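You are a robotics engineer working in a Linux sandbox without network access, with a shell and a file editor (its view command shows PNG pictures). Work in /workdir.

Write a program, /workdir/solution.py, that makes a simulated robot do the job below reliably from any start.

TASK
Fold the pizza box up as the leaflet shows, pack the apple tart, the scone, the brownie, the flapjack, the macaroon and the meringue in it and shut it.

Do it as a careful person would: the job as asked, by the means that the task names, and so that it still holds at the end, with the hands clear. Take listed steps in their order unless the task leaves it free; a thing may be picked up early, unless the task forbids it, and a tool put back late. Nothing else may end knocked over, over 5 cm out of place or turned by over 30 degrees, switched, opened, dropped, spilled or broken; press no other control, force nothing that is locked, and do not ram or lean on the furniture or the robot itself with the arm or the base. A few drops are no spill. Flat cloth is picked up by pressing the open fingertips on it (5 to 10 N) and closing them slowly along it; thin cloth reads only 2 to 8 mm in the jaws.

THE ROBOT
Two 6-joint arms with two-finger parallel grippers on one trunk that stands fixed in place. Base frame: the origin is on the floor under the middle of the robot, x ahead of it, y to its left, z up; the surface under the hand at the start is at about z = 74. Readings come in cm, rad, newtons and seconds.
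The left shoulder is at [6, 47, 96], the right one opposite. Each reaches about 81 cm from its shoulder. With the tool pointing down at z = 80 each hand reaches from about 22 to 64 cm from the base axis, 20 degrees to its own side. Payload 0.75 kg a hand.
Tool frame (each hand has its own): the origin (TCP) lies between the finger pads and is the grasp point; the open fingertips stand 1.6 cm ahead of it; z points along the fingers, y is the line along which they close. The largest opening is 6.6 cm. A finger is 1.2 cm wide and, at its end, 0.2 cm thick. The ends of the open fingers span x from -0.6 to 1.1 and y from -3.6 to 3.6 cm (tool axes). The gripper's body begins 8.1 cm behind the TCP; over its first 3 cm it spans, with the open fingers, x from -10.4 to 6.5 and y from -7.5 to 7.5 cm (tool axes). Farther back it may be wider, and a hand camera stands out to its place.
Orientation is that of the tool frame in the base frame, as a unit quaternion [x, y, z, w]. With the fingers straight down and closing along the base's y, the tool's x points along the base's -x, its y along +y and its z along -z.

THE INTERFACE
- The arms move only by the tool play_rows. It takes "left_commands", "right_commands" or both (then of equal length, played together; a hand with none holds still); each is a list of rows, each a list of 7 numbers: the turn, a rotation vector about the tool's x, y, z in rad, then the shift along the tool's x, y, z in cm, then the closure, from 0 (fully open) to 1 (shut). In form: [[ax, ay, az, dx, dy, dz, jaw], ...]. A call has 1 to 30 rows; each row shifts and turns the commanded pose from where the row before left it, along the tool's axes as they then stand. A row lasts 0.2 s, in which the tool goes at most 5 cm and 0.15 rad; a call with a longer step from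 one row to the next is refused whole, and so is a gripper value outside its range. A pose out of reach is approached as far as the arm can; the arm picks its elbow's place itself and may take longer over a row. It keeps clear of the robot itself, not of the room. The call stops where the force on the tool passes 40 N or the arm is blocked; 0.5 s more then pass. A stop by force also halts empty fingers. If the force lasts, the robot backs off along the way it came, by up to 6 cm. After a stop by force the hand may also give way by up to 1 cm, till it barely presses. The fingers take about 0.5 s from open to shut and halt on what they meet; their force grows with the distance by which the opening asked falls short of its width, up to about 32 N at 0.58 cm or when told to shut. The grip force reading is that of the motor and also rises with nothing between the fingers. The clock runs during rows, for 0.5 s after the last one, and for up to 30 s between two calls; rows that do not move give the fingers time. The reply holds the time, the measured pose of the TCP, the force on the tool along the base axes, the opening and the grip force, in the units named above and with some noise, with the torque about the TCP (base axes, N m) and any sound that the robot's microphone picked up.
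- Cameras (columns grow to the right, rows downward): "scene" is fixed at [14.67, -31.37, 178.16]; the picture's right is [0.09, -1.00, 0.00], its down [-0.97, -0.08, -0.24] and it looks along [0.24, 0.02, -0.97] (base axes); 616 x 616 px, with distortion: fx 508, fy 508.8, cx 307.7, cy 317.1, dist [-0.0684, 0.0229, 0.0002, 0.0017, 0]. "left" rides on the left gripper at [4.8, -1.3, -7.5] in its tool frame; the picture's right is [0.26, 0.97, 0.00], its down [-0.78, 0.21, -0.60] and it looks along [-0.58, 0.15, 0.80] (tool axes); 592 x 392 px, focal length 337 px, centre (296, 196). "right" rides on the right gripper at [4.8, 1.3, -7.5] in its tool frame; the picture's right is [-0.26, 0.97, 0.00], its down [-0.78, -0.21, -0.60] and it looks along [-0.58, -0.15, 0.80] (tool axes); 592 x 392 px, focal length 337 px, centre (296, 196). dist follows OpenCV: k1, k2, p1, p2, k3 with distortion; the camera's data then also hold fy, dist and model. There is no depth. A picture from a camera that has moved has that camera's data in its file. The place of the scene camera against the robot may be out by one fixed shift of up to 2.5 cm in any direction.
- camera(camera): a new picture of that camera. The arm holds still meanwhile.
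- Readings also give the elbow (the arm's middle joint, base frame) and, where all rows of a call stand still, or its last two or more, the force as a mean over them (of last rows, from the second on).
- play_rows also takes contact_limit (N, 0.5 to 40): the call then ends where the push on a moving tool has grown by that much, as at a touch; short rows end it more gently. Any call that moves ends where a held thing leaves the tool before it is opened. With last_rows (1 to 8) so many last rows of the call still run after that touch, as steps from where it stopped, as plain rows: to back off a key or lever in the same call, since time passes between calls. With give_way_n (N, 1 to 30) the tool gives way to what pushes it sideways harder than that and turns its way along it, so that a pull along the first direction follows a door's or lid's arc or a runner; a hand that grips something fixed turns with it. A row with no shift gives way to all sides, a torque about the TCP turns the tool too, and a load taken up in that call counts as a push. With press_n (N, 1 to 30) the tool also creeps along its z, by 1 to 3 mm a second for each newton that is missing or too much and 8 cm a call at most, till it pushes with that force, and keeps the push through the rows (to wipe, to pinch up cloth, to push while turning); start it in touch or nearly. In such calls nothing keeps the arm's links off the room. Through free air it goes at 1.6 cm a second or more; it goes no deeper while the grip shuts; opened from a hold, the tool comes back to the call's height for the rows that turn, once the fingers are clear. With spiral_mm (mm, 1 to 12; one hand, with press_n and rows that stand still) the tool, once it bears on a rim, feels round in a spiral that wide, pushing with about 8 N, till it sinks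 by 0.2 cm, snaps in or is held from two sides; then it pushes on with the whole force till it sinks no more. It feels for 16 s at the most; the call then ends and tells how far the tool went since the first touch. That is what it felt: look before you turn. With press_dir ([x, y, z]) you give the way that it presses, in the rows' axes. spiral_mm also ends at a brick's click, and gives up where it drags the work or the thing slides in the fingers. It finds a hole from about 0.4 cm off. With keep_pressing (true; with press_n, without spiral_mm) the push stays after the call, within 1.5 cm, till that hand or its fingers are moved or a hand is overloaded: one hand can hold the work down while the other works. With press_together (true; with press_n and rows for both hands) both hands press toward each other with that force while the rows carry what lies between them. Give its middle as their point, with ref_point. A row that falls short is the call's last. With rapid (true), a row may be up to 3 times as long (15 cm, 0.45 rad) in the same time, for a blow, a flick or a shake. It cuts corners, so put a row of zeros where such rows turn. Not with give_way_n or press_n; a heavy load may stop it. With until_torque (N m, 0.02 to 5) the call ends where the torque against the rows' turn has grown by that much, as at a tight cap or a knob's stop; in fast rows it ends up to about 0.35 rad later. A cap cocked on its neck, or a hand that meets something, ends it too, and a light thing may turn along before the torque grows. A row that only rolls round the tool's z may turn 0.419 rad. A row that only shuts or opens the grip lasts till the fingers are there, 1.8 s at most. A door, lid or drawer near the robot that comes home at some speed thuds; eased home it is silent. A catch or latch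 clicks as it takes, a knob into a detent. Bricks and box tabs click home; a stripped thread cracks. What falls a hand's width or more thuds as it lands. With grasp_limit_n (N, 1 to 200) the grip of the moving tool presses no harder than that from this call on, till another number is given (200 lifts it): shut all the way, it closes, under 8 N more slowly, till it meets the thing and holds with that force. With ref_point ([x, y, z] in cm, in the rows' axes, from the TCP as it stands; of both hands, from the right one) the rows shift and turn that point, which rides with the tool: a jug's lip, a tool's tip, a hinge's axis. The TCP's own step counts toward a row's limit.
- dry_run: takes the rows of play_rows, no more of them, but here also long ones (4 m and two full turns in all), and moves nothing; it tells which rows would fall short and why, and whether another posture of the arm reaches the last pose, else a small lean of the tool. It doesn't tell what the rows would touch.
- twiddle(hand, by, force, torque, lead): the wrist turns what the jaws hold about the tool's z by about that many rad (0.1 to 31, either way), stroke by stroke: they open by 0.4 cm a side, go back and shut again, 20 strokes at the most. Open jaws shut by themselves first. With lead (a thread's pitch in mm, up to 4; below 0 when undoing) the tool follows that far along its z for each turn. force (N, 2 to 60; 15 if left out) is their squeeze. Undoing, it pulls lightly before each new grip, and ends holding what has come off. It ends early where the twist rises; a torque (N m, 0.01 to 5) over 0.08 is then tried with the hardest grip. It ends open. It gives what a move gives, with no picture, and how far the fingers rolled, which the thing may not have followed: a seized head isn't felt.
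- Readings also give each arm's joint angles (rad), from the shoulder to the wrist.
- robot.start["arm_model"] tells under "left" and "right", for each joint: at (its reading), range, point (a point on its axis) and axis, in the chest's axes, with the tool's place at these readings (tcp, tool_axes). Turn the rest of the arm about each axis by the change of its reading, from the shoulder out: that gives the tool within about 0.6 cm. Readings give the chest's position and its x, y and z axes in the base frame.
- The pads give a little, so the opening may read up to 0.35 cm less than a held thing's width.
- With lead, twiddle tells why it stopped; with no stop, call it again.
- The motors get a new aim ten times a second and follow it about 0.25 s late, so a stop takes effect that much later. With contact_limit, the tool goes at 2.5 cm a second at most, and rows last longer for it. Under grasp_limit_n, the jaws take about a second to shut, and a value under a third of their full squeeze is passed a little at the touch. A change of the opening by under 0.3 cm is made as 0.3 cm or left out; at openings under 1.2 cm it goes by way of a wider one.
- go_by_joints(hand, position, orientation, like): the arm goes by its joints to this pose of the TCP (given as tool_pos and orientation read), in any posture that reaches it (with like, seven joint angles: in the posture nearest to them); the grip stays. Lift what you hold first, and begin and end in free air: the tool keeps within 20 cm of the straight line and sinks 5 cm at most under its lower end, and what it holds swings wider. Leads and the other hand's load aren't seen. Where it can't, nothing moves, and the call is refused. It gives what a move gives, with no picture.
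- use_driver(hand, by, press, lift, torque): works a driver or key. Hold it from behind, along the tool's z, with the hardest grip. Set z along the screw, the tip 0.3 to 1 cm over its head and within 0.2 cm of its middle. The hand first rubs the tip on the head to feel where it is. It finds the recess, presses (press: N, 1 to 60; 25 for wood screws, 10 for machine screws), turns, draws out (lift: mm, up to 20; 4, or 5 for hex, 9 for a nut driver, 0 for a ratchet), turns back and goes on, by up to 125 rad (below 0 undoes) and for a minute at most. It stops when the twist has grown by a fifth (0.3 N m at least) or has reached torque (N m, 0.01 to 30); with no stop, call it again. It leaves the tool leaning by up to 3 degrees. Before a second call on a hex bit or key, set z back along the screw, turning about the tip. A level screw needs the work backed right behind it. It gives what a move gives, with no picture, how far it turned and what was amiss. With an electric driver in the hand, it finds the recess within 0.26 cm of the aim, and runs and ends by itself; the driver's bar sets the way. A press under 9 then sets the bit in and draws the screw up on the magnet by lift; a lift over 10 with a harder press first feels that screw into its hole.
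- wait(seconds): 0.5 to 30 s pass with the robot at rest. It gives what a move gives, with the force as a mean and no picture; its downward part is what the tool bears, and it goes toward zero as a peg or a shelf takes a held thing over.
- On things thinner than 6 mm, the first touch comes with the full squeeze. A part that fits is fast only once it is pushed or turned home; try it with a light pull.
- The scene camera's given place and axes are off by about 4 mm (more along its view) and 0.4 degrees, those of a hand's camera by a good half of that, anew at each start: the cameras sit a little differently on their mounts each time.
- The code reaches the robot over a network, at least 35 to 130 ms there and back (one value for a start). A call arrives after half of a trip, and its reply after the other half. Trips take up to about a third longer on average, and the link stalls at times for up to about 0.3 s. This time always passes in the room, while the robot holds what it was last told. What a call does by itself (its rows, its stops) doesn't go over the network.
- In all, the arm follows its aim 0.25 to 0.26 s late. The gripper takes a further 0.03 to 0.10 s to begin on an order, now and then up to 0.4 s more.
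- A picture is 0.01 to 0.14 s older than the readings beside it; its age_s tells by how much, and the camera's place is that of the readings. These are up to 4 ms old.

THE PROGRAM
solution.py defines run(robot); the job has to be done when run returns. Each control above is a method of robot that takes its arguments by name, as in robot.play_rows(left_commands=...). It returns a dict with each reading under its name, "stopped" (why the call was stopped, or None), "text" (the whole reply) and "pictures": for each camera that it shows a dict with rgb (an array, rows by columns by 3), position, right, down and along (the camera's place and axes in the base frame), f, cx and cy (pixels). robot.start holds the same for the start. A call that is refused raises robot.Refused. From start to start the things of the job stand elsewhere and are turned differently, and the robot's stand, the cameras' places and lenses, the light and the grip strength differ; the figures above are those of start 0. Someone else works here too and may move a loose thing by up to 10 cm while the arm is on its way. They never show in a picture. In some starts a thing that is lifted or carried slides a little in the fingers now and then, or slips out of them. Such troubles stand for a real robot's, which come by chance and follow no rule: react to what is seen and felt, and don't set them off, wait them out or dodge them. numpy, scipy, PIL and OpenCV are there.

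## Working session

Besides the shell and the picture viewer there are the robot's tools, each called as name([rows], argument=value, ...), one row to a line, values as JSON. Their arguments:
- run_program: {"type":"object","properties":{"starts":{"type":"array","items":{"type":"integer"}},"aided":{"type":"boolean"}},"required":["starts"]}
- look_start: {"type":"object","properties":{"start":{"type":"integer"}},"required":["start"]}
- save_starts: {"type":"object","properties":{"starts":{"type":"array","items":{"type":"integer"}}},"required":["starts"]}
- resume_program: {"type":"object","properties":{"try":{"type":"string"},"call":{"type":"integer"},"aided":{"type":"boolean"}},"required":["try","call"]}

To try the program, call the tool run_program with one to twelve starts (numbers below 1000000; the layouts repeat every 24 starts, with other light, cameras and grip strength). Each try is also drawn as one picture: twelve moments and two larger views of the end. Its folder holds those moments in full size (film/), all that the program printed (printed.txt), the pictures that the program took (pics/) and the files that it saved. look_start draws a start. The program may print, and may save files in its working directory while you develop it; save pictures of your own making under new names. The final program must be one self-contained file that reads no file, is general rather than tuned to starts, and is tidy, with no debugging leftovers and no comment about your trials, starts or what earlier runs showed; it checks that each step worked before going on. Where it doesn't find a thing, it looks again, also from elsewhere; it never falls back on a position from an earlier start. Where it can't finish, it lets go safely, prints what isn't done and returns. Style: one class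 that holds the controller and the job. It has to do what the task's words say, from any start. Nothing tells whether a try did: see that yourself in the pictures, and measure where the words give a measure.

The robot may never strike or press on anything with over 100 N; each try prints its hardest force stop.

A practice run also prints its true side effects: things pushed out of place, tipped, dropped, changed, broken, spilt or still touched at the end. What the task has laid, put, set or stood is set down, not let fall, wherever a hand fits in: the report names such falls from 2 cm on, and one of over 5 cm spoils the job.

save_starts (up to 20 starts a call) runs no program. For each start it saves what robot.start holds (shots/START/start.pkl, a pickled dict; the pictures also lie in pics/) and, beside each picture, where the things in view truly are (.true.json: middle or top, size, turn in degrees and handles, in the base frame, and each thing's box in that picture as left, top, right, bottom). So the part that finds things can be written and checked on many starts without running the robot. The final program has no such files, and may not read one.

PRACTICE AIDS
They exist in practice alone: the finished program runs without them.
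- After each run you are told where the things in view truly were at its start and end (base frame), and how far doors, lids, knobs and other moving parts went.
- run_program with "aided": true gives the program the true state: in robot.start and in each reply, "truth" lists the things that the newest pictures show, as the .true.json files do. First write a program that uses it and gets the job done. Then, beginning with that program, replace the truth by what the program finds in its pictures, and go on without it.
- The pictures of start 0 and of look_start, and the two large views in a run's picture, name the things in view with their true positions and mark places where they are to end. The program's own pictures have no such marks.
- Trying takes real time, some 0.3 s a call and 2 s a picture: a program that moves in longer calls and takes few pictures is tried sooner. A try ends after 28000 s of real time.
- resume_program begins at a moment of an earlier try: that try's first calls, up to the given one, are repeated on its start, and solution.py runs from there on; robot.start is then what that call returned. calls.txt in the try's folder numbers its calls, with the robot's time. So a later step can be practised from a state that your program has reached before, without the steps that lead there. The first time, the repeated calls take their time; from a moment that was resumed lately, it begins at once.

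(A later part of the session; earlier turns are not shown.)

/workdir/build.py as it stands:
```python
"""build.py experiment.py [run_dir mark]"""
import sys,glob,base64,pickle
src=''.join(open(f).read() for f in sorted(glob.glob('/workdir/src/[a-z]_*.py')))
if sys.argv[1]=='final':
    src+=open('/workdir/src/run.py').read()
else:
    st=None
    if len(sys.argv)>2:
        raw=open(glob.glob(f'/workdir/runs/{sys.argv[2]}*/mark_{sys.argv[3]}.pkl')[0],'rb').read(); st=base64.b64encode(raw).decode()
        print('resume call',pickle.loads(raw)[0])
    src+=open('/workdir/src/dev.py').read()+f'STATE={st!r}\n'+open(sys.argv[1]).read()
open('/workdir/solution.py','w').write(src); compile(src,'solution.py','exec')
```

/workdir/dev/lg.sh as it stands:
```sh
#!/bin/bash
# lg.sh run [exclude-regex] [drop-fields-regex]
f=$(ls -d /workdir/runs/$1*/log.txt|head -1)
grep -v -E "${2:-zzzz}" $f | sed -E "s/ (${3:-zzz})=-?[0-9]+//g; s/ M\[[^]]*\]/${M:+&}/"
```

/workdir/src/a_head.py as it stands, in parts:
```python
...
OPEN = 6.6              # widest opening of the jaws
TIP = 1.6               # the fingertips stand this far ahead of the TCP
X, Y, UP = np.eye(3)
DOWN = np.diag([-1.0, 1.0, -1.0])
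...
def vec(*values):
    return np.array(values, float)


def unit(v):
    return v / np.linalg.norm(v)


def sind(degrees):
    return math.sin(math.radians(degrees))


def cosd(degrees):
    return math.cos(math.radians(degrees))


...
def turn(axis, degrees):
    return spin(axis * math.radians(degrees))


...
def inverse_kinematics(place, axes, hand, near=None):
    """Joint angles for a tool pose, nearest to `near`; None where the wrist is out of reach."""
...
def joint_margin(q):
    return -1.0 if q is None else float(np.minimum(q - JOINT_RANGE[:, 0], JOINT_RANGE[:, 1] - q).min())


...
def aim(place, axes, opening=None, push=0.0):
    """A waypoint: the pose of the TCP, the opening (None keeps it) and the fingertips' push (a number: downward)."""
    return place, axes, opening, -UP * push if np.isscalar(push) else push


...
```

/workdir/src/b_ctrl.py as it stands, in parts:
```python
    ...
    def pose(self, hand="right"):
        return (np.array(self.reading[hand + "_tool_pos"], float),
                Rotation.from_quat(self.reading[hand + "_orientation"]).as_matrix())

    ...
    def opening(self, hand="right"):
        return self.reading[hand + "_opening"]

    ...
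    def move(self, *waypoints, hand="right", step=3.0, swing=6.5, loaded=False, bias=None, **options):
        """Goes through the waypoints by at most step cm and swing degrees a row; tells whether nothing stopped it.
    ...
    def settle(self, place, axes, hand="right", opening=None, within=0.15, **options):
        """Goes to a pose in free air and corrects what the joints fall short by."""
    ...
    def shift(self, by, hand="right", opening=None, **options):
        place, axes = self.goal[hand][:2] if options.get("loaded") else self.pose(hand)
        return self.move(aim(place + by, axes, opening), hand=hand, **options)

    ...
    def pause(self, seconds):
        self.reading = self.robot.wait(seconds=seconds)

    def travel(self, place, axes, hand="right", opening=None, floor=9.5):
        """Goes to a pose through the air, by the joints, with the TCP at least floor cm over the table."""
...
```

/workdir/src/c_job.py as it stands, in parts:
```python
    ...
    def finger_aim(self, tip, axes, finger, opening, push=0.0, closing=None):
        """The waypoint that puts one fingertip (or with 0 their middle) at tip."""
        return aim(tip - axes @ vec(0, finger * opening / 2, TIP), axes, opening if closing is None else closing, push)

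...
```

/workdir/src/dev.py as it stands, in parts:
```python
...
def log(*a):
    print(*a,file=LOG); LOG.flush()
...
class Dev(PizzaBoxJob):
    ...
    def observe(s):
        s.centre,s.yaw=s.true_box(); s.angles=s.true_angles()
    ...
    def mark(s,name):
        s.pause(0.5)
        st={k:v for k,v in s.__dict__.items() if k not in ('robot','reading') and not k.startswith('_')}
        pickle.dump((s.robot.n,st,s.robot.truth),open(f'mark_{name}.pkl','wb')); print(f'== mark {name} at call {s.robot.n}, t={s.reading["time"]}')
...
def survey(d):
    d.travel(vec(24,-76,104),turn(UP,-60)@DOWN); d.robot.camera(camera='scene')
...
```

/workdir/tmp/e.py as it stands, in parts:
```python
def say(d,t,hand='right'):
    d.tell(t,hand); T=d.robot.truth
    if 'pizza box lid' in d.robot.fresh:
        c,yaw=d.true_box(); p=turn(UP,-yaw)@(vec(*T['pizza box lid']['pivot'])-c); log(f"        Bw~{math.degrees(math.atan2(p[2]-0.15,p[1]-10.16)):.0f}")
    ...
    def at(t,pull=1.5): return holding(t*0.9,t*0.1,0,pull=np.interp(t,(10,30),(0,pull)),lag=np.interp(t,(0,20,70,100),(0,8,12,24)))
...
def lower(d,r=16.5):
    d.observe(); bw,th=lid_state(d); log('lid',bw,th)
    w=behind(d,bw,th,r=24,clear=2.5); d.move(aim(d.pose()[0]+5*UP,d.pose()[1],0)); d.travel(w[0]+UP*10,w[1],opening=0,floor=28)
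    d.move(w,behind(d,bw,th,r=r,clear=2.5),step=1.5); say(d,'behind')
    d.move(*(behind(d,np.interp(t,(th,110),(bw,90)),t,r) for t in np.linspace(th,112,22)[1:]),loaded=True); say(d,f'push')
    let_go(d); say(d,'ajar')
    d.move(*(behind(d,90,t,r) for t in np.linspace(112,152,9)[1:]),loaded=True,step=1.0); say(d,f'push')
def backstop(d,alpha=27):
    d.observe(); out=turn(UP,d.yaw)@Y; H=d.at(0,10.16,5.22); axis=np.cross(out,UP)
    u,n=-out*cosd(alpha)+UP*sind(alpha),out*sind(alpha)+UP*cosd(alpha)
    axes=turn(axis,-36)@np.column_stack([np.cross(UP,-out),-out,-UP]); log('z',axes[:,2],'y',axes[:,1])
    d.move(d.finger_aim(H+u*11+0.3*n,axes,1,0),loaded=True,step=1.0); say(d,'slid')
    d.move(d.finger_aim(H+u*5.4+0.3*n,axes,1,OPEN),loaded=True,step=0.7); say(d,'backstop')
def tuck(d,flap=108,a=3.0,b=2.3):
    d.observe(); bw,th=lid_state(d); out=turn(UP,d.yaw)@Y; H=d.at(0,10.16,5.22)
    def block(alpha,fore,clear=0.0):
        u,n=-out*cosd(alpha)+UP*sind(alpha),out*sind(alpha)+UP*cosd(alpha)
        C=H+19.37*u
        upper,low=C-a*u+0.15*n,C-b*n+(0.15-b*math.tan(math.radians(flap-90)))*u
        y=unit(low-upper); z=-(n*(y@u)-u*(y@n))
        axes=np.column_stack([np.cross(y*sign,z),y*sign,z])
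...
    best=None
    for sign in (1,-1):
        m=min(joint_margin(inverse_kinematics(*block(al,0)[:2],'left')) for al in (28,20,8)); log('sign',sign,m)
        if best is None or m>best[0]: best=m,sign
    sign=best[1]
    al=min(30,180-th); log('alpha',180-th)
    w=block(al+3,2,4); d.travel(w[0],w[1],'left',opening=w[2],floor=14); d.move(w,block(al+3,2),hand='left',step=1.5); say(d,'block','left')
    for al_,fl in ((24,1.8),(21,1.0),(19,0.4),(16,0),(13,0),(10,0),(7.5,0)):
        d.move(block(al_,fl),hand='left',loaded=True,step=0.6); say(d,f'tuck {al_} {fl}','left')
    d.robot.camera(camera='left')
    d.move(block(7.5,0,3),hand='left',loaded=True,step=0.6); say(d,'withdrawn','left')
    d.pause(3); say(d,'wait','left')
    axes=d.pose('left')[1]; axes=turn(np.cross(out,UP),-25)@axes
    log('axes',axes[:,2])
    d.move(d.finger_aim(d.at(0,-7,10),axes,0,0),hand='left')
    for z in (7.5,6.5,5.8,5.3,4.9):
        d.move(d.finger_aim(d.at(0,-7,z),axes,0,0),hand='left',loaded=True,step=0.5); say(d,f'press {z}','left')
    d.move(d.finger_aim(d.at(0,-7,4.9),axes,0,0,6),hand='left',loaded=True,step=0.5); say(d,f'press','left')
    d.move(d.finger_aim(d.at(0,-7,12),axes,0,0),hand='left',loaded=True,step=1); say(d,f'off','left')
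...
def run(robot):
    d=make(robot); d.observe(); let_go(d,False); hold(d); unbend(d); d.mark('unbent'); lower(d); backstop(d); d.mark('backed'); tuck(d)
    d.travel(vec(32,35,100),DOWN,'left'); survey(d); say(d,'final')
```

resume_program(try="runs/071_start9", call=869, aided=true)

```text
start 9: the program ran to its end; ended at 1586 s after 56 calls; force stops 0; side effects: none; picture: runs/074_start9/film.png
truly, at the start (base frame, cm): pizza box middle [51.5, -33.4, 74.1], turned 176.0 degrees; apple tart middle [40.4, 6.2, 74.9], turned -104.0 degrees; pizza box inside top [51.5, -33.5, 74.3], turned 176.0 degrees; scone middle [38.5, -1.5, 75.2], turned -29.0 degrees; brownie middle [49.2, 6.7, 75.0], turned -88.0 degrees; flapjack middle [49.5, 0.7, 74.9], turned -17.0 degrees; macaroon middle [58.0, 3.3, 75.2], turned -73.0 degrees; meringue middle [53.5, -8.6, 75.2], turned -98.0 degrees; folded green t-shirt middle [45.6, 86.1, 77.0], turned -89.0 degrees; folded blue t-shirt middle [46.1, 86.6, 75.0], turned -91.0 degrees; pizza box right front ear middle [40.2, -19.8, 74.1], turned to -0.0 degrees (shut 90.0, open 0.0); pizza box right side middle [39.4, -32.6, 74.1], turned to 0.0 degrees (shut 90.0, open 0.0); pizza box wall top middle [52.6, -17.9, 74.1], turned to -0.0 degrees (shut 90.0, open 0.0); pizza box inner wall middle [52.7, -15.1, 74.1], turned to 0.0 degrees (shut 90.0, open 0.0); pizza box front wall middle [52.4, -20.7, 74.1], turned to -0.0 degrees (shut 90.0, open 0.0); pizza box right back ear middle [38.6, -45.2, 74.1], turned to 0.0 degrees (shut 90.0, open 0.0)
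truly, at the end (base frame, cm): pizza box middle [38.9, -16.9, 74.1], turned -158.0 degrees
truly, parts that move: pizza box right front ear turns from 90 (shut) to 0 (open) degrees: -0 at the start, -0 to -0 on the way, -0 at the end; pizza box right side turns from 90 (shut) to 0 (open) degrees: 0 at the start, 0 to 89.3 on the way, 89.3 at the end; pizza box wall top turns from 90 (shut) to 0 (open) degrees: -0 at the start, -0 to 90.4 on the way, 90.3 at the end; pizza box inner wall turns from 90 (shut) to 0 (open) degrees: 0 at the start, 0 to 88.9 on the way, 88.9 at the end; pizza box front wall turns from 90 (shut) to 0 (open) degrees: -0 at the start, -0 to 89.4 on the way, 89.4 at the end; pizza box right back ear turns from 90 (shut) to 0 (open) degrees: 0 at the start, 0 to 90 on the way, 89.1 at the end; pizza box lid flap turns from 90 (shut) to 0 (open) degrees: 103.5 at the start, -32.6 to 104 on the way, -4.3 at the end; pizza box left lid wing turns from 90 (shut) to 0 (open) degrees: 93.4 at the start, 91.9 to 93.4 on the way, 91.9 at the end
== mark unbent at call 888, t=1505.8
== mark backed at call 900, t=1536.8
```

```bash
cd /workdir; dev/lg.sh 074 "unbend|above|astride|held" "Rs|Ls|Lfe|Rbe|Lbe|Wt|Fw|Iw" | cut -c1-200 | tail -n +8
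```

```text
886 back: op 0.20/32 F[5 1 -1] [-1.7 21.1 13.7][-1.7 20.9 13.7] box 38.2,-14.9,202.0 z74.3 t1 Rw=93 Fl=72 Lid=-2 Lw=93
        Bw~31
887 off: op 3.98/0 F[1 0 -3] [-1.7 22.4 19.3][-1.7 18.4 18.6] box 38.2,-14.9,202.0 Rw=93 Fl=73 Lid=-2 Lw=93
        Bw~29
lid 29.221728917810047 27.121728917810046
891 behind: op 0.00/25 F[6 -1 -2] [0. 20.1 7.4][0. 20.1 7.4] box 38.2,-14.9,202.0 Rw=93 Fl=73 Lid=-2 Lw=93
        Bw~29
892 push: op 0.00/25 F[-3 -2 0] [0.2 -5.8 20.7][0.2 -5.8 20.7] box 38.2,-14.9,202.0 Rw=93 Fl=73 Lid=21 Lw=93
        Bw~91
896 ajar: op 0.00/25 F[-2 -2 0] [-0.1 -5.7 20.7][-0.1 -5.7 20.7] box 38.1,-14.9,202.0 Rw=93 Fl=73 Lid=20 Bw=90 Lw=93
        Bw~91
897 push: op 0.00/25 F[-3 -4 0] [-0.2 -14.3 13.5][-0.2 -14.3 13.5] box 38.1,-14.8,201.9 Rw=93 Fl=73 Lid=60 Lw=93
        Bw~90
z [-0.22  0.55 -0.81] y [-0.3   0.75  0.59]
898 slid: op 0.00/25 F[1 -1 2] [-0.2 -9.9 10.7][-0.2 -9.9 10.7] box 38.1,-14.8,202.0 Rw=93 Fl=73 Lid=62 Bw=90 Lw=93
        Bw~90
899 backstop: op 6.30/0 F[-7 6 22] [-0. -2.6 5.7][0.1 -7.6 9.5] box 38.2,-14.9,202.2 Rw=92 Lid=89 Bw=87 Lw=93
        Bw~87
sign 1 0.29466599151058515
sign -1 0.29466599151058515
alpha 3.5236941060687457
902 block: op 3.42/2 F[-4 9 4] [-0.1 -18. 7.7][-0.1 -20.6 5.6] box 38.3,-15.0,202.0 Rw=92 Fl=40 Lid=89 Bw=87
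        Bw~88
903 tuck 24 1.8: op 3.39/0 F[-3 4 0] [-0.1 -16.5 12.8][-0.1 -19.7 11.5] box 38.3,-15.1,202.0 Rw=92 Fl=35 Lid=90 Bw=87
        Bw~88
904 tuck 21 1.0: op 3.39/0 F[2 -5 0] [0. -16.2 11.5][0. -19.3 10.1] box 38.3,-15.1,202.0 Rw=92 Fl=34 Lid=90 Bw=87
        Bw~88
905 tuck 19 0.4: op 3.39/0 F[0 0 1] [-0.1 -15.7 11.2][-0.1 -18.8 9.7] box 38.3,-15.1,202.0 Rw=92 Fl=34 Lid=90 Bw=87
        Bw~88
906 tuck 16 0: op 3.39/0 F[2 -5 0] [0.1 -15.6 9.8][0.1 -18.6 8.2] box 38.3,-15.1,202.0 Rw=92 Fl=34 Lid=90 Bw=87
        Bw~88
907 tuck 13 0: op 3.39/0 F[3 -5 -1] [0.2 -16.1 8.5][0.2 -18.9 6.7] box 38.4,-15.1,202.0 Rw=92 Fl=33 Lid=90 Bw=87
        Bw~88
908 tuck 10 0: op 3.39/0 F[2 -3 1] [0.2 -16.1 8.4][0.2 -18.8 6.4] box 38.4,-15.1,202.0 Rw=92 Fl=22 Lid=91 Bw=87
        Bw~87
909 tuck 7.5 0: op 3.39/0 F[-1 1 6] [0.1 -16.1 8. ][0.1 -18.7 5.9] box 38.4,-15.2,202.0 Rw=92 Fl=-5 Lid=92 Bw=87
        Bw~88
911 withdrawn: op 3.39/0 F[2 -5 -2] [0.3 -18.4 9.3][0.3 -21.1 7.2] box 38.4,-15.2,202.0 Rw=92 Lid=92 Bw=87
        Bw~88
912 wait: op 3.39/0 F[2 -4 -2] [0.3 -18.5 9.4][0.3 -21.2 7.3] box 38.4,-15.2,202.2 Rw=92 Lid=92 Bw=87
        Bw~87
axes [ 0.08 -0.21 -0.98]
914 press 7.5: op 0.00/25 F[1 -1 1] [-0.1 -17.2 8.2][-0.1 -17.2 8.2] box 38.5,-15.3,201.9 Rw=92 Lid=92 Bw=87
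        Bw~87
915 press 6.5: op 0.00/25 F[-1 1 1] [-0. -17.3 7.1][-0. -17.3 7.1] box 38.5,-15.3,202.0 Rw=92 Lid=92 Bw=87
        Bw~88
916 press 5.8: op 0.00/25 F[0 0 1] [-0. -17.3 6.4][-0. -17.3 6.4] box 38.5,-15.3,202.0 Rw=92 Lid=92 Bw=87
        Bw~88
917 press 5.3: op 0.00/25 F[1 -1 1] [-0. -17.2 6. ][-0. -17.2 6. ] box 38.5,-15.3,202.0 Rw=92 Lid=92 Bw=87
        Bw~88
918 press 4.9: op 0.00/25 F[0 1 4] [-0.1 -17.2 5.9][-0.1 -17.2 5.9] box 38.5,-15.3,202.0 Rw=92 Lid=92 Bw=87
        Bw~88
919 press: op 0.00/25 F[0 1 9] [-0. -17.2 5.6][-0. -17.2 5.6] box 38.5,-15.3,202.0 Rw=92 Fl=-25 Lid=93 Bw=87
        Bw~88
920 off: op 0.00/25 F[0 -2 -2] [-0.1 -17.5 11.7][-0.1 -17.5 11.7] box 38.5,-15.3,202.0 Rw=92 Fl=-33 Lid=93 Bw=87
        Bw~88
922 end: op 6.61/0 F[0 0 -2] [-0.4 3.1 10.7][-0.4 -2.3 14.6] box 38.9,-16.9,201.6 Fl=-5 Lid=76 Bw=86 Lw=92
        Bw~86
925 final: op 6.61/0 F[0 -1 -1] [39.1 39.5 28.3][32.5 38.6 28.4] box 38.9,-16.9,202.0 
```

```bash
cd /workdir; python3 - <<'EOF'
s=open('tmp/tuck.py').read()
a=s.index("    axes=turn(axis,-36)"); b=s.index("def tuck(")
s=s[:a]+'''    tilted=lambda t:turn(axis,-t)@np.column_stack([np.cross(UP,-out),-out,-UP])
    d.move(d.finger_aim(H+u*5.2+0.3*n,tilted(16),1,0),loaded=True,step=1.0); say(d,'slid')
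    d.move(d.finger_aim(H+u*5.2+0.3*n,tilted(16),1,OPEN),loaded=True,step=0.5); say(d,'opened')
    d.move(d.finger_aim(H+u*5.2+0.3*n,tilted(38),1,OPEN),loaded=True,step=0.7); say(d,'backstop')
'''+s[b:]
s=s.replace("d.mark('backed'); tuck(d)","d.mark('backed')\n    if d.robot.truth['pizza box lid']['now']>74: return\n    tuck(d)")
open('tmp/tuck.py','w').write(s)
EOF
cat tmp/lid.py tmp/tuck.py > tmp/e.py; python3 build.py tmp/e.py 071 raised
```

```text
resume call 869
```

resume_program(try="runs/071_start9", call=869, aided=true)

```text
start 9: the program ran to its end; ended at 1585 s after 56 calls; force stops 0; side effects: none; picture: runs/075_start9/film.png
truly, at the start (base frame, cm): pizza box middle [51.5, -33.4, 74.1], turned 176.0 degrees; apple tart middle [40.4, 6.2, 74.9], turned -104.0 degrees; pizza box inside top [51.5, -33.5, 74.3], turned 176.0 degrees; scone middle [38.5, -1.5, 75.2], turned -29.0 degrees; brownie middle [49.2, 6.7, 75.0], turned -88.0 degrees; flapjack middle [49.5, 0.7, 74.9], turned -17.0 degrees; macaroon middle [58.0, 3.3, 75.2], turned -73.0 degrees; meringue middle [53.5, -8.6, 75.2], turned -98.0 degrees; folded green t-shirt middle [45.6, 86.1, 77.0], turned -89.0 degrees; folded blue t-shirt middle [46.1, 86.6, 75.0], turned -91.0 degrees; pizza box right front ear middle [40.2, -19.8, 74.1], turned to -0.0 degrees (shut 90.0, open 0.0); pizza box right side middle [39.4, -32.6, 74.1], turned to 0.0 degrees (shut 90.0, open 0.0); pizza box wall top middle [52.6, -17.9, 74.1], turned to -0.0 degrees (shut 90.0, open 0.0); pizza box inner wall middle [52.7, -15.1, 74.1], turned to 0.0 degrees (shut 90.0, open 0.0); pizza box front wall middle [52.4, -20.7, 74.1], turned to -0.0 degrees (shut 90.0, open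 0.0); pizza box right back ear middle [38.6, -45.2, 74.1], turned to 0.0 degrees (shut 90.0, open 0.0)
truly, at the end (base frame, cm): pizza box middle [37.7, -14.3, 74.1], turned -159.0 degrees; apple tart middle [44.7, -16.2, 75.2], turned -144.0 degrees; pizza box inside top [37.7, -14.4, 74.3], turned -159.0 degrees; scone middle [34.2, -20.6, 75.5], turned -68.0 degrees; brownie middle [36.7, -10.8, 75.3], turned -68.0 degrees; flapjack middle [31.0, -13.1, 75.2], turned -157.0 degrees; macaroon middle [41.6, -9.1, 75.5], turned -125.0 degrees; meringue middle [39.3, -18.4, 75.5], turned -122.0 degrees
truly, parts that move: pizza box right front ear turns from 90 (shut) to 0 (open) degrees: -0 at the start, -0 to -0 on the way, -0 at the end; pizza box right side turns from 90 (shut) to 0 (open) degrees: 0 at the start, 0 to 89.3 on the way, 89.3 at the end; pizza box wall top turns from 90 (shut) to 0 (open) degrees: -0 at the start, -0 to 90.5 on the way, 90.5 at the end; pizza box inner wall turns from 90 (shut) to 0 (open) degrees: 0 at the start, 0 to 88.8 on the way, 88.7 at the end; pizza box front wall turns from 90 (shut) to 0 (open) degrees: -0 at the start, -0 to 90.1 on the way, 89.4 at the end; pizza box right back ear turns from 90 (shut) to 0 (open) degrees: 0 at the start, 0 to 90.1 on the way, 88.6 at the end; pizza box lid flap turns from 90 (shut) to 0 (open) degrees: 103.5 at the start, 3.1 to 104 on the way, 36.6 at the end; pizza box left lid wing turns from 90 (shut) to 0 (open) degrees: 93.4 at the start, 92.9 to 93.4 on the way, 92.9 at the end
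== mark unbent at call 887, t=1504.7
== mark backed at call 900, t=1537.0
```

```bash
cd /workdir; dev/lg.sh 075 "unbend|above|astride|held|Bw~" "Rs|Ls|Lfe|Rbe|Lbe|Wt|Fw|Iw" | cut -c1-200 | tail -n +10
```

```text
897 slid: op 0.00/25 F[1 2 3] [-0.1 -4.9 7.9][-0.1 -4.9 7.9] box 38.2,-14.2,204.2 Rw=93 Lid=64 Bw=90 Lw=93
898 opened: op 6.55/0 F[1 1 3] [-0.2 2.5 6.2][-0.2 -3.8 8.1] box 37.7,-13.2,203.7 Rw=93 Lid=57 Bw=90 Lw=93
899 backstop: op 6.55/0 F[-2 -2 1] [-0. 1.7 3.8][0. -3.5 7.8] box 37.7,-13.2,203.7 Rw=93 Lid=58 Bw=90 Lw=93
sign 1 0.39652946148805723
sign -1 0.39652946148805723
alpha 32.416943971196844
902 block: op 3.39/0 F[-3 5 1] [-0.4 -15.5 15.2][-0.4 -18.8 14.5] box 37.7,-13.2,204.0 Rw=93 Fl=72 Lid=58 Bw=90 Lw=93
903 tuck 24 1.8: op 3.39/0 F[3 -6 -1] [-0.2 -16.6 12.3][-0.2 -19.7 11.1] box 37.7,-13.2,204.0 Rw=93 Fl=72 Lid=67 Bw=90
904 tuck 21 1.0: op 3.39/1 F[2 -5 -1] [-0.3 -16.3 11. ][-0.3 -19.4 9.6] box 37.7,-13.2,204.0 Rw=93 Fl=77 Lid=73 Bw=88
905 tuck 19 0.4: op 3.39/0 F[-1 1 2] [-0.3 -16. 10.7][-0.3 -19.1 9.2] box 37.8,-13.3,204.0 Rw=93 Fl=82 Lid=76 Bw=86
906 tuck 16 0: op 3.39/0 F[1 -1 1] [-0.3 -16.3 9.6][-0.4 -19.2 7.9] box 37.9,-13.6,204.0 Rw=93 Fl=84 Lid=80 Bw=86
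907 tuck 13 0: op 3.44/2 F[1 -2 3] [-0.2 -16.4 9.3][-0.2 -19.3 7.4] box 38.0,-13.7,203.0 Rw=93 Fl=85 Lid=81 Bw=86
908 tuck 10 0: op 3.50/3 F[0 -2 7] [-0.2 -16.5 9.3][-0.2 -19.3 7.2] box 38.1,-13.9,203.0 Rw=93 Fl=87 Lid=81 Bw=86
909 tuck 7.5 0: op 3.53/4 F[-3 5 14] [-0.2 -16.5 9.3][-0.2 -19.2 7. ] box 38.2,-14.1,203.0 Rw=93 Fl=89 Lid=81 Bw=86
911 withdrawn: op 3.42/0 F[-2 1 1] [-0.2 -17. 9.4][-0.1 -19.7 7.3] box 37.2,-13.1,200.4 Fl=91 Lid=77 Bw=90 Lw=93
912 wait: op 3.39/0 F[0 0 1] [-0.2 -16.9 9.5][-0.1 -19.5 7.4] box 37.2,-13.1,200.4 Fl=87 Lid=78 Bw=89 Lw=93
axes [ 0.1  -0.22 -0.97]
914 press 7.5: op 0.00/23 F[0 1 7] [-0.3 -17.6 9.2][-0.3 -17.6 9.2] box 37.7,-14.3,200.8 Fl=74 Lid=82 Bw=86 Lw=93
915 press 6.5: op 0.00/23 F[-2 4 15] [-0.3 -17.3 9.1][-0.3 -17.3 9.1] box 37.7,-14.3,200.8 Fl=73 Lid=82 Bw=86 Lw=93
916 press 5.8: op 0.00/23 F[1 -2 2] [-0.3 -17.6 7. ][-0.3 -17.6 7. ] box 37.7,-14.3,200.8 Fl=51 Lid=85 Bw=90 Lw=93
917 press 5.3: op 0.00/23 F[0 -1 4] [-0.3 -17.7 6.6][-0.3 -17.7 6.6] box 37.7,-14.3,200.8 Fl=38 Lid=86 Bw=90 Lw=93
918 press 4.9: op 0.00/23 F[-1 3 7] [-0.2 -17.6 6.3][-0.2 -17.6 6.3] box 37.7,-14.3,200.8 Fl=25 Lid=88 Bw=90 Lw=93
919 press: op 0.00/23 F[2 -4 9] [-0.2 -17.6 5.9][-0.2 -17.6 5.9] box 37.7,-14.3,200.8 Fl=3 Lid=89 Bw=90 Lw=93
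920 off: op 0.00/23 F[0 -1 -2] [-0.2 -18. 12. ][-0.2 -18. 12. ] box 37.7,-14.3,200.7 Fl=35 Lid=75 Bw=86 Lw=93
922 end: op 6.55/0 F[0 0 -2] [-1.7 5.5 10.3][-1.3 0.4 14.3] box 37.7,-14.3,200.7 Fl=36 Lid=73 Bw=85 Lw=93
925 final: op 6.55/0 F[2 -1 -1] [38.3 43. 28. ][31.8 41.9 28. ] box 37.7,-14.3,201.0 
```

```bash
cd /workdir; python3 - <<'EOF'
s=open('tmp/tuck.py').read()
a=s.index("def backstop("); b=s.index("    d.robot.camera(camera='left')")
s=s[:a]+'''def tuck(d,flap=120,a=4.2,b=2.3):
    d.observe(); out=turn(UP,d.yaw)@Y; H=d.at(0,10.16,5.22); axis=np.cross(out,UP)
    tilted=lambda t:turn(axis,-t)@np.column_stack([np.cross(UP,-out),-out,-UP])
    frame=lambda alpha:(-out*cosd(alpha)+UP*sind(alpha),out*sind(alpha)+UP*cosd(alpha))
    u,n=frame(27)
    d.move(d.finger_aim(H+u*10+0.3*n,tilted(35),0,0),loaded=True,step=1.0); say(d,'slid')
    def block(alpha,fore,clear=0.0):
        u,n=frame(alpha)
        C=H+19.37*u
        upper,low=C-a*u+0.15*n,C-b*n+(0.15-b*math.tan(math.radians(flap-90)))*u
        y=unit(low-upper); z=-(n*(y@u)-u*(y@n))
        axes=np.column_stack([np.cross(y*sign,z),y*sign,z])
        return d.finger_aim((upper+low)/2-z*clear+u*fore,axes,0,np.linalg.norm(low-upper))
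    best=None
    for sign in (1,-1):
        m=min(joint_margin(inverse_kinematics(*block(al,2.3)[:2],'left')) for al in (28,20,8)); log('sign',sign,m)
        if best is None or m>best[0]: best=m,sign
    sign=best[1]
    w=block(28,2.6,2); w=aim(w[0]-2*out,*w[1:3]); d.travel(w[0],w[1],'left',opening=w[2],floor=14); d.move(block(28,2.6,1),block(22,2.4),hand='left',step=1.0); say(d,'block','left')
    d.move(d.finger_aim(H+3*out+3*UP,tilted(35),0,0),d.finger_aim(H+1.5*out-1.2*UP,tilted(35),0,0),step=2); d.settle(*d.finger_aim(H+0.3*out-1.2*UP,tilted(35),0,0)[:2]); say(d,'backstop')
    for al_,fl in ((22,1.2),(21,0.5),(20,0),(16,0),(13,0),(10,0),(7.5,0)):
        d.move(block(al_,fl),hand='left',loaded=True,step=0.6); say(d,f'tuck {al_} {fl}','left')
'''+s[b:]
s=s.replace("lower(d); backstop(d); d.mark('backed')\n    if d.robot.truth['pizza box lid']['now']>74: return\n","lower(d)\n")
open('tmp/tuck.py','w').write(s)
EOF
cat tmp/lid.py tmp/tuck.py > tmp/e.py; python3 build.py tmp/e.py 071 raised; tail -5 tmp/tuck.py
```

```text
resume call 869
    d.shift(-8*d.pose()[1][:,2]); d.pause(10); say(d,'end')
def run(robot):
    d=make(robot); d.observe(); let_go(d,False); hold(d); unbend(d); d.mark('unbent'); lower(d)
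    tuck(d)
    d.travel(vec(32,35,100),DOWN,'left'); survey(d); say(d,'final')
```

resume_program(try="runs/071_start9", call=869, aided=true)

```text
start 9: the program crashed; ended at 1555 s after 44 calls; force stops 0; side effects: bake box back is still touched; bake box lid is still touched; bake box flap is still touched; picture: runs/076_start9/film.png
truly, at the start (base frame, cm): pizza box middle [51.5, -33.4, 74.1], turned 176.0 degrees; apple tart middle [40.4, 6.2, 74.9], turned -104.0 degrees; pizza box inside top [51.5, -33.5, 74.3], turned 176.0 degrees; scone middle [38.5, -1.5, 75.2], turned -29.0 degrees; brownie middle [49.2, 6.7, 75.0], turned -88.0 degrees; flapjack middle [49.5, 0.7, 74.9], turned -17.0 degrees; macaroon middle [58.0, 3.3, 75.2], turned -73.0 degrees; meringue middle [53.5, -8.6, 75.2], turned -98.0 degrees; folded green t-shirt middle [45.6, 86.1, 77.0], turned -89.0 degrees; folded blue t-shirt middle [46.1, 86.6, 75.0], turned -91.0 degrees; pizza box right front ear middle [40.2, -19.8, 74.1], turned to -0.0 degrees (shut 90.0, open 0.0); pizza box right side middle [39.4, -32.6, 74.1], turned to 0.0 degrees (shut 90.0, open 0.0); pizza box wall top middle [52.6, -17.9, 74.1], turned to -0.0 degrees (shut 90.0, open 0.0); pizza box inner wall middle [52.7, -15.1, 74.1], turned to 0.0 degrees (shut 90.0, open 0.0); pizza box front wall middle [52.4, -20.7, 74.1], turned to -0.0 degrees (shut 90.0, open 0.0); pizza box right back ear middle [38.6, -45.2, 74.1], turned to 0.0 degrees (shut 90.0, open 0.0)
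truly, at the end (base frame, cm): pizza box middle [38.1, -14.7, 74.1], turned -158.0 degrees; pizza box lid flap middle [34.6, -6.0, 81.9], turned to 77.4 degrees (shut 90.0, open 0.0); pizza box back wall middle [42.0, -24.2, 76.7], turned to 88.3 degrees (shut 90.0, open 0.0); pizza box wall top middle [34.4, -5.6, 79.2], turned to 90.4 degrees (shut 90.0, open 0.0); pizza box front wall middle [34.3, -5.3, 76.7], turned to 89.4 degrees (shut 90.0, open 0.0); pizza box lid middle [38.5, -15.5, 81.5], turned to 77.9 degrees (shut 90.0, open 0.0); pizza box left lid wing middle [46.6, -11.4, 79.6], turned to 93.3 degrees (shut 90.0, open 0.0); pizza box right lid wing middle [29.7, -18.2, 79.6], turned to 92.9 degrees (shut 90.0, open 0.0); pizza box left side middle [47.1, -11.1, 76.7], turned to 89.2 degrees (shut 90.0, open 0.0); pizza box right side middle [29.1, -18.3, 76.7], turned to 89.2 degrees (shut 90.0, open 0.0); leaflet middle [80.2, -29.2, 87.3], turned -100.0 degrees
truly, parts that move: pizza box right front ear turns from 90 (shut) to 0 (open) degrees: -0 at the start, -0 to -0 on the way, -0 at the end; pizza box right side turns from 90 (shut) to 0 (open) degrees: 0 at the start, 0 to 89.2 on the way, 89.2 at the end; pizza box wall top turns from 90 (shut) to 0 (open) degrees: -0 at the start, -0 to 90.4 on the way, 90.4 at the end; pizza box inner wall turns from 90 (shut) to 0 (open) degrees: 0 at the start, 0 to 88.8 on the way, 88.8 at the end; pizza box front wall turns from 90 (shut) to 0 (open) degrees: -0 at the start, -0 to 89.4 on the way, 89.4 at the end; pizza box right back ear turns from 90 (shut) to 0 (open) degrees: 0 at the start, 0 to 90 on the way, 89.5 at the end; pizza box lid flap turns from 90 (shut) to 0 (open) degrees: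 103.5 at the start, 27.8 to 114.1 on the way, 77.4 at the end; pizza box left lid wing turns from 90 (shut) to 0 (open) degrees: 93.4 at the start, 93.3 to 93.4 on the way, 93.3 at the end
== mark unbent at call 888, t=1505.8
Traceback (most recent call last):
  File "solution.py", line 788, in run
    tuck(d)
    ~~~~^^^
  File "solution.py", line 780, in tuck
    d.move(d.finger_aim(d.at(0,-7,10),axes,0,0),hand='left')
    ~~~~~~^^^^^^^^^^^^^^^^^^^^^^^^^^^^^^^^^^^^^^^^^^^^^^^^^^
  File "solution.py", line 222, in move
    q, before = self.solve(*goal[:2], hand, q), strained
                ~~~~~~~~~~^^^^^^^^^^^^^^^^^^^^
  File "solution.py", line 177, in solve
    raise Unfinished("a place is out of the arm's reach")
<run_path>.Unfinished: a place is out of the arm's reach
```

```bash
cd /workdir; dev/lg.sh 076 "unbend|above|astride|held|Bw~" "Rs|Ls|Lfe|Rbe|Lbe|Wt|Fw|Iw" | cut -c1-200 | tail -n +9
```

```text
896 ajar: op 0.00/25 F[0 -2 0] [-0. -5.8 20.7][-0. -5.8 20.7] box 38.1,-14.9,202.0 Rw=93 Fl=72 Lid=20 Bw=90 Lw=93
897 push: op 0.00/25 F[-3 -3 1] [-0.1 -14.4 13.6][-0.1 -14.4 13.6] box 38.1,-14.8,201.9 Rw=93 Fl=72 Lid=60 Lw=93
898 slid: op 0.00/25 F[2 1 4] [0. -9. 10.4][0. -9. 10.4] box 38.1,-14.8,201.9 Rw=93 Fl=72 Lid=62 Bw=90 Lw=93
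sign 1 0.21956180147590065
sign -1 0.21956180147590065
900 block: op 3.89/1 F[3 -8 0] [-0.2 -16.3 11.6][-0.2 -20.1 10.5] box 38.2,-14.8,201.8 Rw=93 Fl=72 Lid=69 Bw=90 Lw=93
903 backstop: op 0.00/25 F[4 0 -2] [-0. 0.5 4.1][-0. 0.5 4.1] box 38.1,-14.7,202.0 Fl=72 Lid=69 Bw=90 Lw=93
904 tuck 22 1.2: op 3.89/1 F[-4 8 1] [-0.5 -15.2 11.9][-0.5 -18.9 10.8] box 38.1,-14.7,202.0 Fl=86 Lid=68 Bw=90 Lw=93
905 tuck 21 0.5: op 3.92/0 F[-4 7 1] [-0.5 -14.6 11.3][-0.5 -18.3 10.1] box 38.1,-14.7,202.0 Fl=105 Lid=69 Bw=90 Lw=93
906 tuck 20 0: op 3.92/1 F[-2 2 3] [-0.5 -14.3 10.8][-0.5 -18. 9.6] box 38.1,-14.7,202.0 Fl=114 Lid=72 Bw=89 Lw=93
907 tuck 16 0: op 3.92/1 F[3 -5 0] [-0.5 -14.6 9.2][-0.5 -18.3 7.7] box 38.1,-14.7,202.0 Fl=114 Lid=79 Bw=88 Lw=93
908 tuck 13 0: op 3.92/2 F[3 -5 -2] [-0.5 -14.8 8.4][-0.5 -18.4 6.8] box 38.1,-14.7,202.0 Fl=113 Lid=82 Bw=88 Lw=93
909 tuck 10 0: op 3.92/1 F[3 -5 -1] [-0.5 -15. 7.7][-0.5 -18.5 5.8] box 38.1,-14.7,202.0 Fl=112 Lid=84 Bw=88 Lw=93
910 tuck 7.5 0: op 3.92/1 F[2 -4 -1] [-0.5 -15.1 7. ][-0.5 -18.5 5. ] box 38.1,-14.7,202.0 Fl=112 Lid=87 Bw=88 Lw=93
912 withdrawn: op 3.89/0 F[3 -4 -3] [-0.4 -16.5 9.6][-0.4 -19.8 7.6] box 38.1,-14.7,202.0 Fl=90 Lid=80 Bw=88 Lw=93
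913 wait: op 3.89/0 F[2 -4 -2] [-0.4 -16.5 9.7][-0.4 -19.9 7.7] box 38.1,-14.7,202.0 Fl=78 Lid=78 Bw=88 Lw=93
axes [ 0.04 -0.09 -0.99]
```

```bash
cd /workdir; python3 - <<'EOF'
s=open('tmp/tuck.py').read()
a=s.index("    d.robot.camera(camera='left')"); b=s.index("def run(")
s=s[:a]+'''    place,axes=d.pose('left'); upper=place+axes@vec(0,-sign*d.opening('left')/2,TIP)
    tilt=math.degrees(math.acos(-axes[2,2])); log('tilt',tilt)
    for t,o in ((24,4.4),(18,5.0),(18,5.8)):
        d.move(d.finger_aim(upper,turn(axis,t-tilt)@axes,-sign,o),hand='left',loaded=True,step=0.6); say(d,f'roll {t}','left')
    d.shift(-3*d.pose('left')[1][:,2]-out,'left',step=0.6); say(d,'withdrawn','left')
    d.pause(3); say(d,'wait','left')
    d.travel(vec(32,35,100),DOWN,'left',floor=14)
    d.shift(2*out+7*UP); axes=tilted(0)
    d.move(d.finger_aim(d.at(0,-7,11),axes,0,0)); say(d,'over')
    for z in (7.5,6.5,5.8,5.3):
        d.move(d.finger_aim(d.at(0,-7,z),axes,0,0),loaded=True,step=0.5); say(d,f'press {z}')
    d.move(d.finger_aim(d.at(0,-7,5.0),axes,0,0,6),loaded=True,step=0.5); say(d,f'press')
    d.move(d.finger_aim(d.at(0,-7,12),axes,0,0),loaded=True,step=1); say(d,f'off')
    d.pause(20); say(d,'end')
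'''+s[b:]
s=s.replace("d.travel(vec(32,35,100),DOWN,'left'); survey(d)","survey(d)")
open('tmp/tuck.py','w').write(s)
EOF
cat tmp/lid.py tmp/tuck.py > tmp/e.py; python3 build.py tmp/e.py 071 raised; tail -5 tmp/tuck.py
```

```text
resume call 869
    d.pause(20); say(d,'end')
def run(robot):
    d=make(robot); d.observe(); let_go(d,False); hold(d); unbend(d); d.mark('unbent'); lower(d)
    tuck(d)
    survey(d); say(d,'final')
```

resume_program(try="runs/071_start9", call=869, aided=true)

```text
start 9: the program ran to its end; ended at 1600 s after 56 calls; force stops 0; side effects: none; picture: runs/077_start9/film.png
truly, at the start (base frame, cm): pizza box middle [51.5, -33.4, 74.1], turned 176.0 degrees; apple tart middle [40.4, 6.2, 74.9], turned -104.0 degrees; pizza box inside top [51.5, -33.5, 74.3], turned 176.0 degrees; scone middle [38.5, -1.5, 75.2], turned -29.0 degrees; brownie middle [49.2, 6.7, 75.0], turned -88.0 degrees; flapjack middle [49.5, 0.7, 74.9], turned -17.0 degrees; macaroon middle [58.0, 3.3, 75.2], turned -73.0 degrees; meringue middle [53.5, -8.6, 75.2], turned -98.0 degrees; folded green t-shirt middle [45.6, 86.1, 77.0], turned -89.0 degrees; folded blue t-shirt middle [46.1, 86.6, 75.0], turned -91.0 degrees; pizza box right front ear middle [40.2, -19.8, 74.1], turned to -0.0 degrees (shut 90.0, open 0.0); pizza box right side middle [39.4, -32.6, 74.1], turned to 0.0 degrees (shut 90.0, open 0.0); pizza box wall top middle [52.6, -17.9, 74.1], turned to -0.0 degrees (shut 90.0, open 0.0); pizza box inner wall middle [52.7, -15.1, 74.1], turned to 0.0 degrees (shut 90.0, open 0.0); pizza box front wall middle [52.4, -20.7, 74.1], turned to -0.0 degrees (shut 90.0, open 0.0); pizza box right back ear middle [38.6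, -45.2, 74.1], turned to 0.0 degrees (shut 90.0, open 0.0)
truly, at the end (base frame, cm): pizza box middle [37.3, -12.6, 74.1], turned -158.0 degrees; apple tart middle [44.4, -14.6, 75.2], turned -142.0 degrees; pizza box inside top [37.3, -12.8, 74.3], turned -158.0 degrees; scone middle [34.1, -19.2, 75.5], turned -65.0 degrees; flapjack middle [30.7, -12.2, 75.2], turned -154.0 degrees; meringue middle [39.1, -17.0, 75.5], turned -119.0 degrees; pizza box wall top middle [33.5, -3.5, 79.2], turned to 90.4 degrees (shut 90.0, open 0.0)
truly, parts that move: pizza box right front ear turns from 90 (shut) to 0 (open) degrees: -0 at the start, -0 to -0 on the way, -0 at the end; pizza box right side turns from 90 (shut) to 0 (open) degrees: 0 at the start, 0 to 89.6 on the way, 89.6 at the end; pizza box wall top turns from 90 (shut) to 0 (open) degrees: -0 at the start, -0 to 90.4 on the way, 90.4 at the end; pizza box inner wall turns from 90 (shut) to 0 (open) degrees: 0 at the start, 0 to 88.8 on the way, 88.8 at the end; pizza box front wall turns from 90 (shut) to 0 (open) degrees: -0 at the start, -0 to -0 on the way, -0 at the end; pizza box right back ear turns from 90 (shut) to 0 (open) degrees: 0 at the start, 0 to 90 on the way, 89.4 at the end; pizza box lid flap turns from 90 (shut) to 0 (open) degrees: 103.5 at the start, 27.3 to 113.7 on the way, 85.6 at the end; pizza box left lid wing turns from 90 (shut) to 0 (open) degrees: 93.4 at the start, 93.2 to 93.4 on the way, 93.2 at the end
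== mark unbent at call 886, t=1505.0
```

```bash
cd /workdir; dev/lg.sh 077 "unbend|above|astride|held|Bw~" "Rs|Ls|Lfe|Rbe|Lbe|Wt|Fw|Iw" | cut -c1-200 | tail -n +16
```

```text
902 tuck 21 0.5: op 3.92/0 F[-1 1 2] [-0.2 -14.3 11.4][-0.2 -18. 10.2] box 38.1,-14.4,203.0 Fl=110 Lid=70 Bw=89 Lw=93
903 tuck 20 0: op 3.92/2 F[0 1 4] [-0.2 -14.2 10.7][-0.2 -17.9 9.5] box 38.1,-14.4,203.0 Fl=114 Lid=73 Bw=88 Lw=93
904 tuck 16 0: op 3.92/1 F[4 -6 -1] [-0.2 -14.7 9. ][-0.2 -18.3 7.5] box 38.1,-14.4,203.0 Fl=112 Lid=80 Bw=87 Lw=93
905 tuck 13 0: op 3.92/1 F[3 -4 -1] [-0.2 -14.8 8.1][-0.2 -18.3 6.5] box 38.1,-14.4,203.0 Fl=112 Lid=84 Bw=87 Lw=93
906 tuck 10 0: op 3.92/0 F[3 -4 -2] [-0.2 -15. 7.5][-0.1 -18.4 5.6] box 38.1,-14.4,203.0 Fl=111 Lid=86 Bw=87 Lw=93
907 tuck 7.5 0: op 3.92/1 F[1 -3 1] [-0.2 -15.1 6.9][-0.1 -18.4 4.9] box 38.1,-14.4,203.0 Fl=111 Lid=88 Bw=87 Lw=93
tilt 30.689835073314313
908 roll 24: op 4.26/1 F[-3 4 1] [-0.2 -15. 7. ][-0.2 -18.9 5.3] box 38.1,-14.4,203.0 Fl=103 Lid=87 Bw=88 Lw=93
909 roll 18: op 4.96/0 F[-3 4 0] [-0.3 -14.6 7.1][-0.3 -19.4 5.6] box 38.0,-14.1,203.0 Fl=91 Lid=87 Bw=87 Lw=93
910 roll 18: op 5.80/0 F[4 -7 3] [-0.3 -13.8 7.3][-0.2 -19.3 5.5] box 37.8,-13.5,203.0 Fl=91 Lid=86 Bw=87 Lw=93
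911 withdrawn: op 5.85/0 F[2 -5 -2] [-0.2 -15. 9.3][-0. -20.6 7.5] box 37.3,-12.6,202.0 Fl=91 Lid=86 Bw=87 Lw=93
912 wait: op 5.85/0 F[3 -5 -2] [-0.2 -15.1 9.4][-0. -20.6 7.6] box 37.3,-12.6,202.0 Fl=91 Lid=86 Bw=87 Lw=93
915 over: op 0.00/25 F[-3 -5 0] [0.3 -15.2 11.1][0.3 -15.2 11.1] box 37.3,-12.6,202.6 Rw=93 Fl=91 Lid=86 Lw=93
916 press 7.5: op 0.00/25 F[0 0 1] [-0.1 -15.2 7.7][-0.1 -15.2 7.7] box 37.3,-12.6,202.6 Rw=93 Fl=91 Lid=86 Lw=93
917 press 6.5: op 0.00/25 F[0 0 2] [-0. -15.1 6.8][-0. -15.1 6.8] box 37.3,-12.6,202.6 Rw=93 Fl=90 Lid=87 Lw=93
918 press 5.8: op 0.00/25 F[1 1 1] [-0.1 -15.2 6.1][-0.1 -15.2 6.1] box 37.3,-12.6,202.6 Rw=93 Fl=89 Lid=90 Lw=93
919 press 5.3: op 0.00/25 F[-1 1 2] [-0.1 -15.1 5.5][-0.1 -15.1 5.5] box 37.3,-12.6,202.6 Rw=93 Fl=88 Lid=92 Lw=93
920 press: op 0.00/25 F[1 1 10] [0.2 -15. 4.8][0.2 -15. 4.8] box 37.3,-12.6,202.6 Rw=93 Fl=86 Lid=94 Lw=93
921 off: op 0.00/25 F[1 0 -2] [0. -15.2 11.9][0. -15.2 11.9] box 37.3,-12.6,202.2 Rw=93 Fl=86 Lid=94 Lw=93
922 end: op 0.00/25 F[1 1 -2] [-0.2 -15.3 12.5][-0.2 -15.3 12.5] box 37.3,-12.6,202.2 Rw=93 Fl=86 Lid=94 Lw=93
925 final: op 0.00/25 F[2 -3 1] [35.8 43.7 28.6][35.8 43.7 28.6] box 37.3,-12.6,202.0
```

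```bash
cd /workdir; ls runs/077_start9/pics runs/077_start9/film; python3 -c "
from PIL import Image
import glob
f=sorted(glob.glob('runs/077_start9/pics/*scene*.png'))[-1]
im=Image.open(f); print(f,im.size); im.crop((120,220,420,470)).resize((1200,1000),Image.LANCZOS).save('tmp/a.png')"
```

```text
runs/077_start9/film:
00_1477s.png
01_1477s.png
02_1556s.png
03_1556s.png
04_1556s.png
05_1556s.png
06_1600s.png
07_1600s.png
08_1600s.png
09_1600s.png
10_1600s.png
11_1600s.png

runs/077_start9/pics:
1013_scene.json
1013_scene.png
runs/077_start9/pics/1013_scene.png (616, 616)
```

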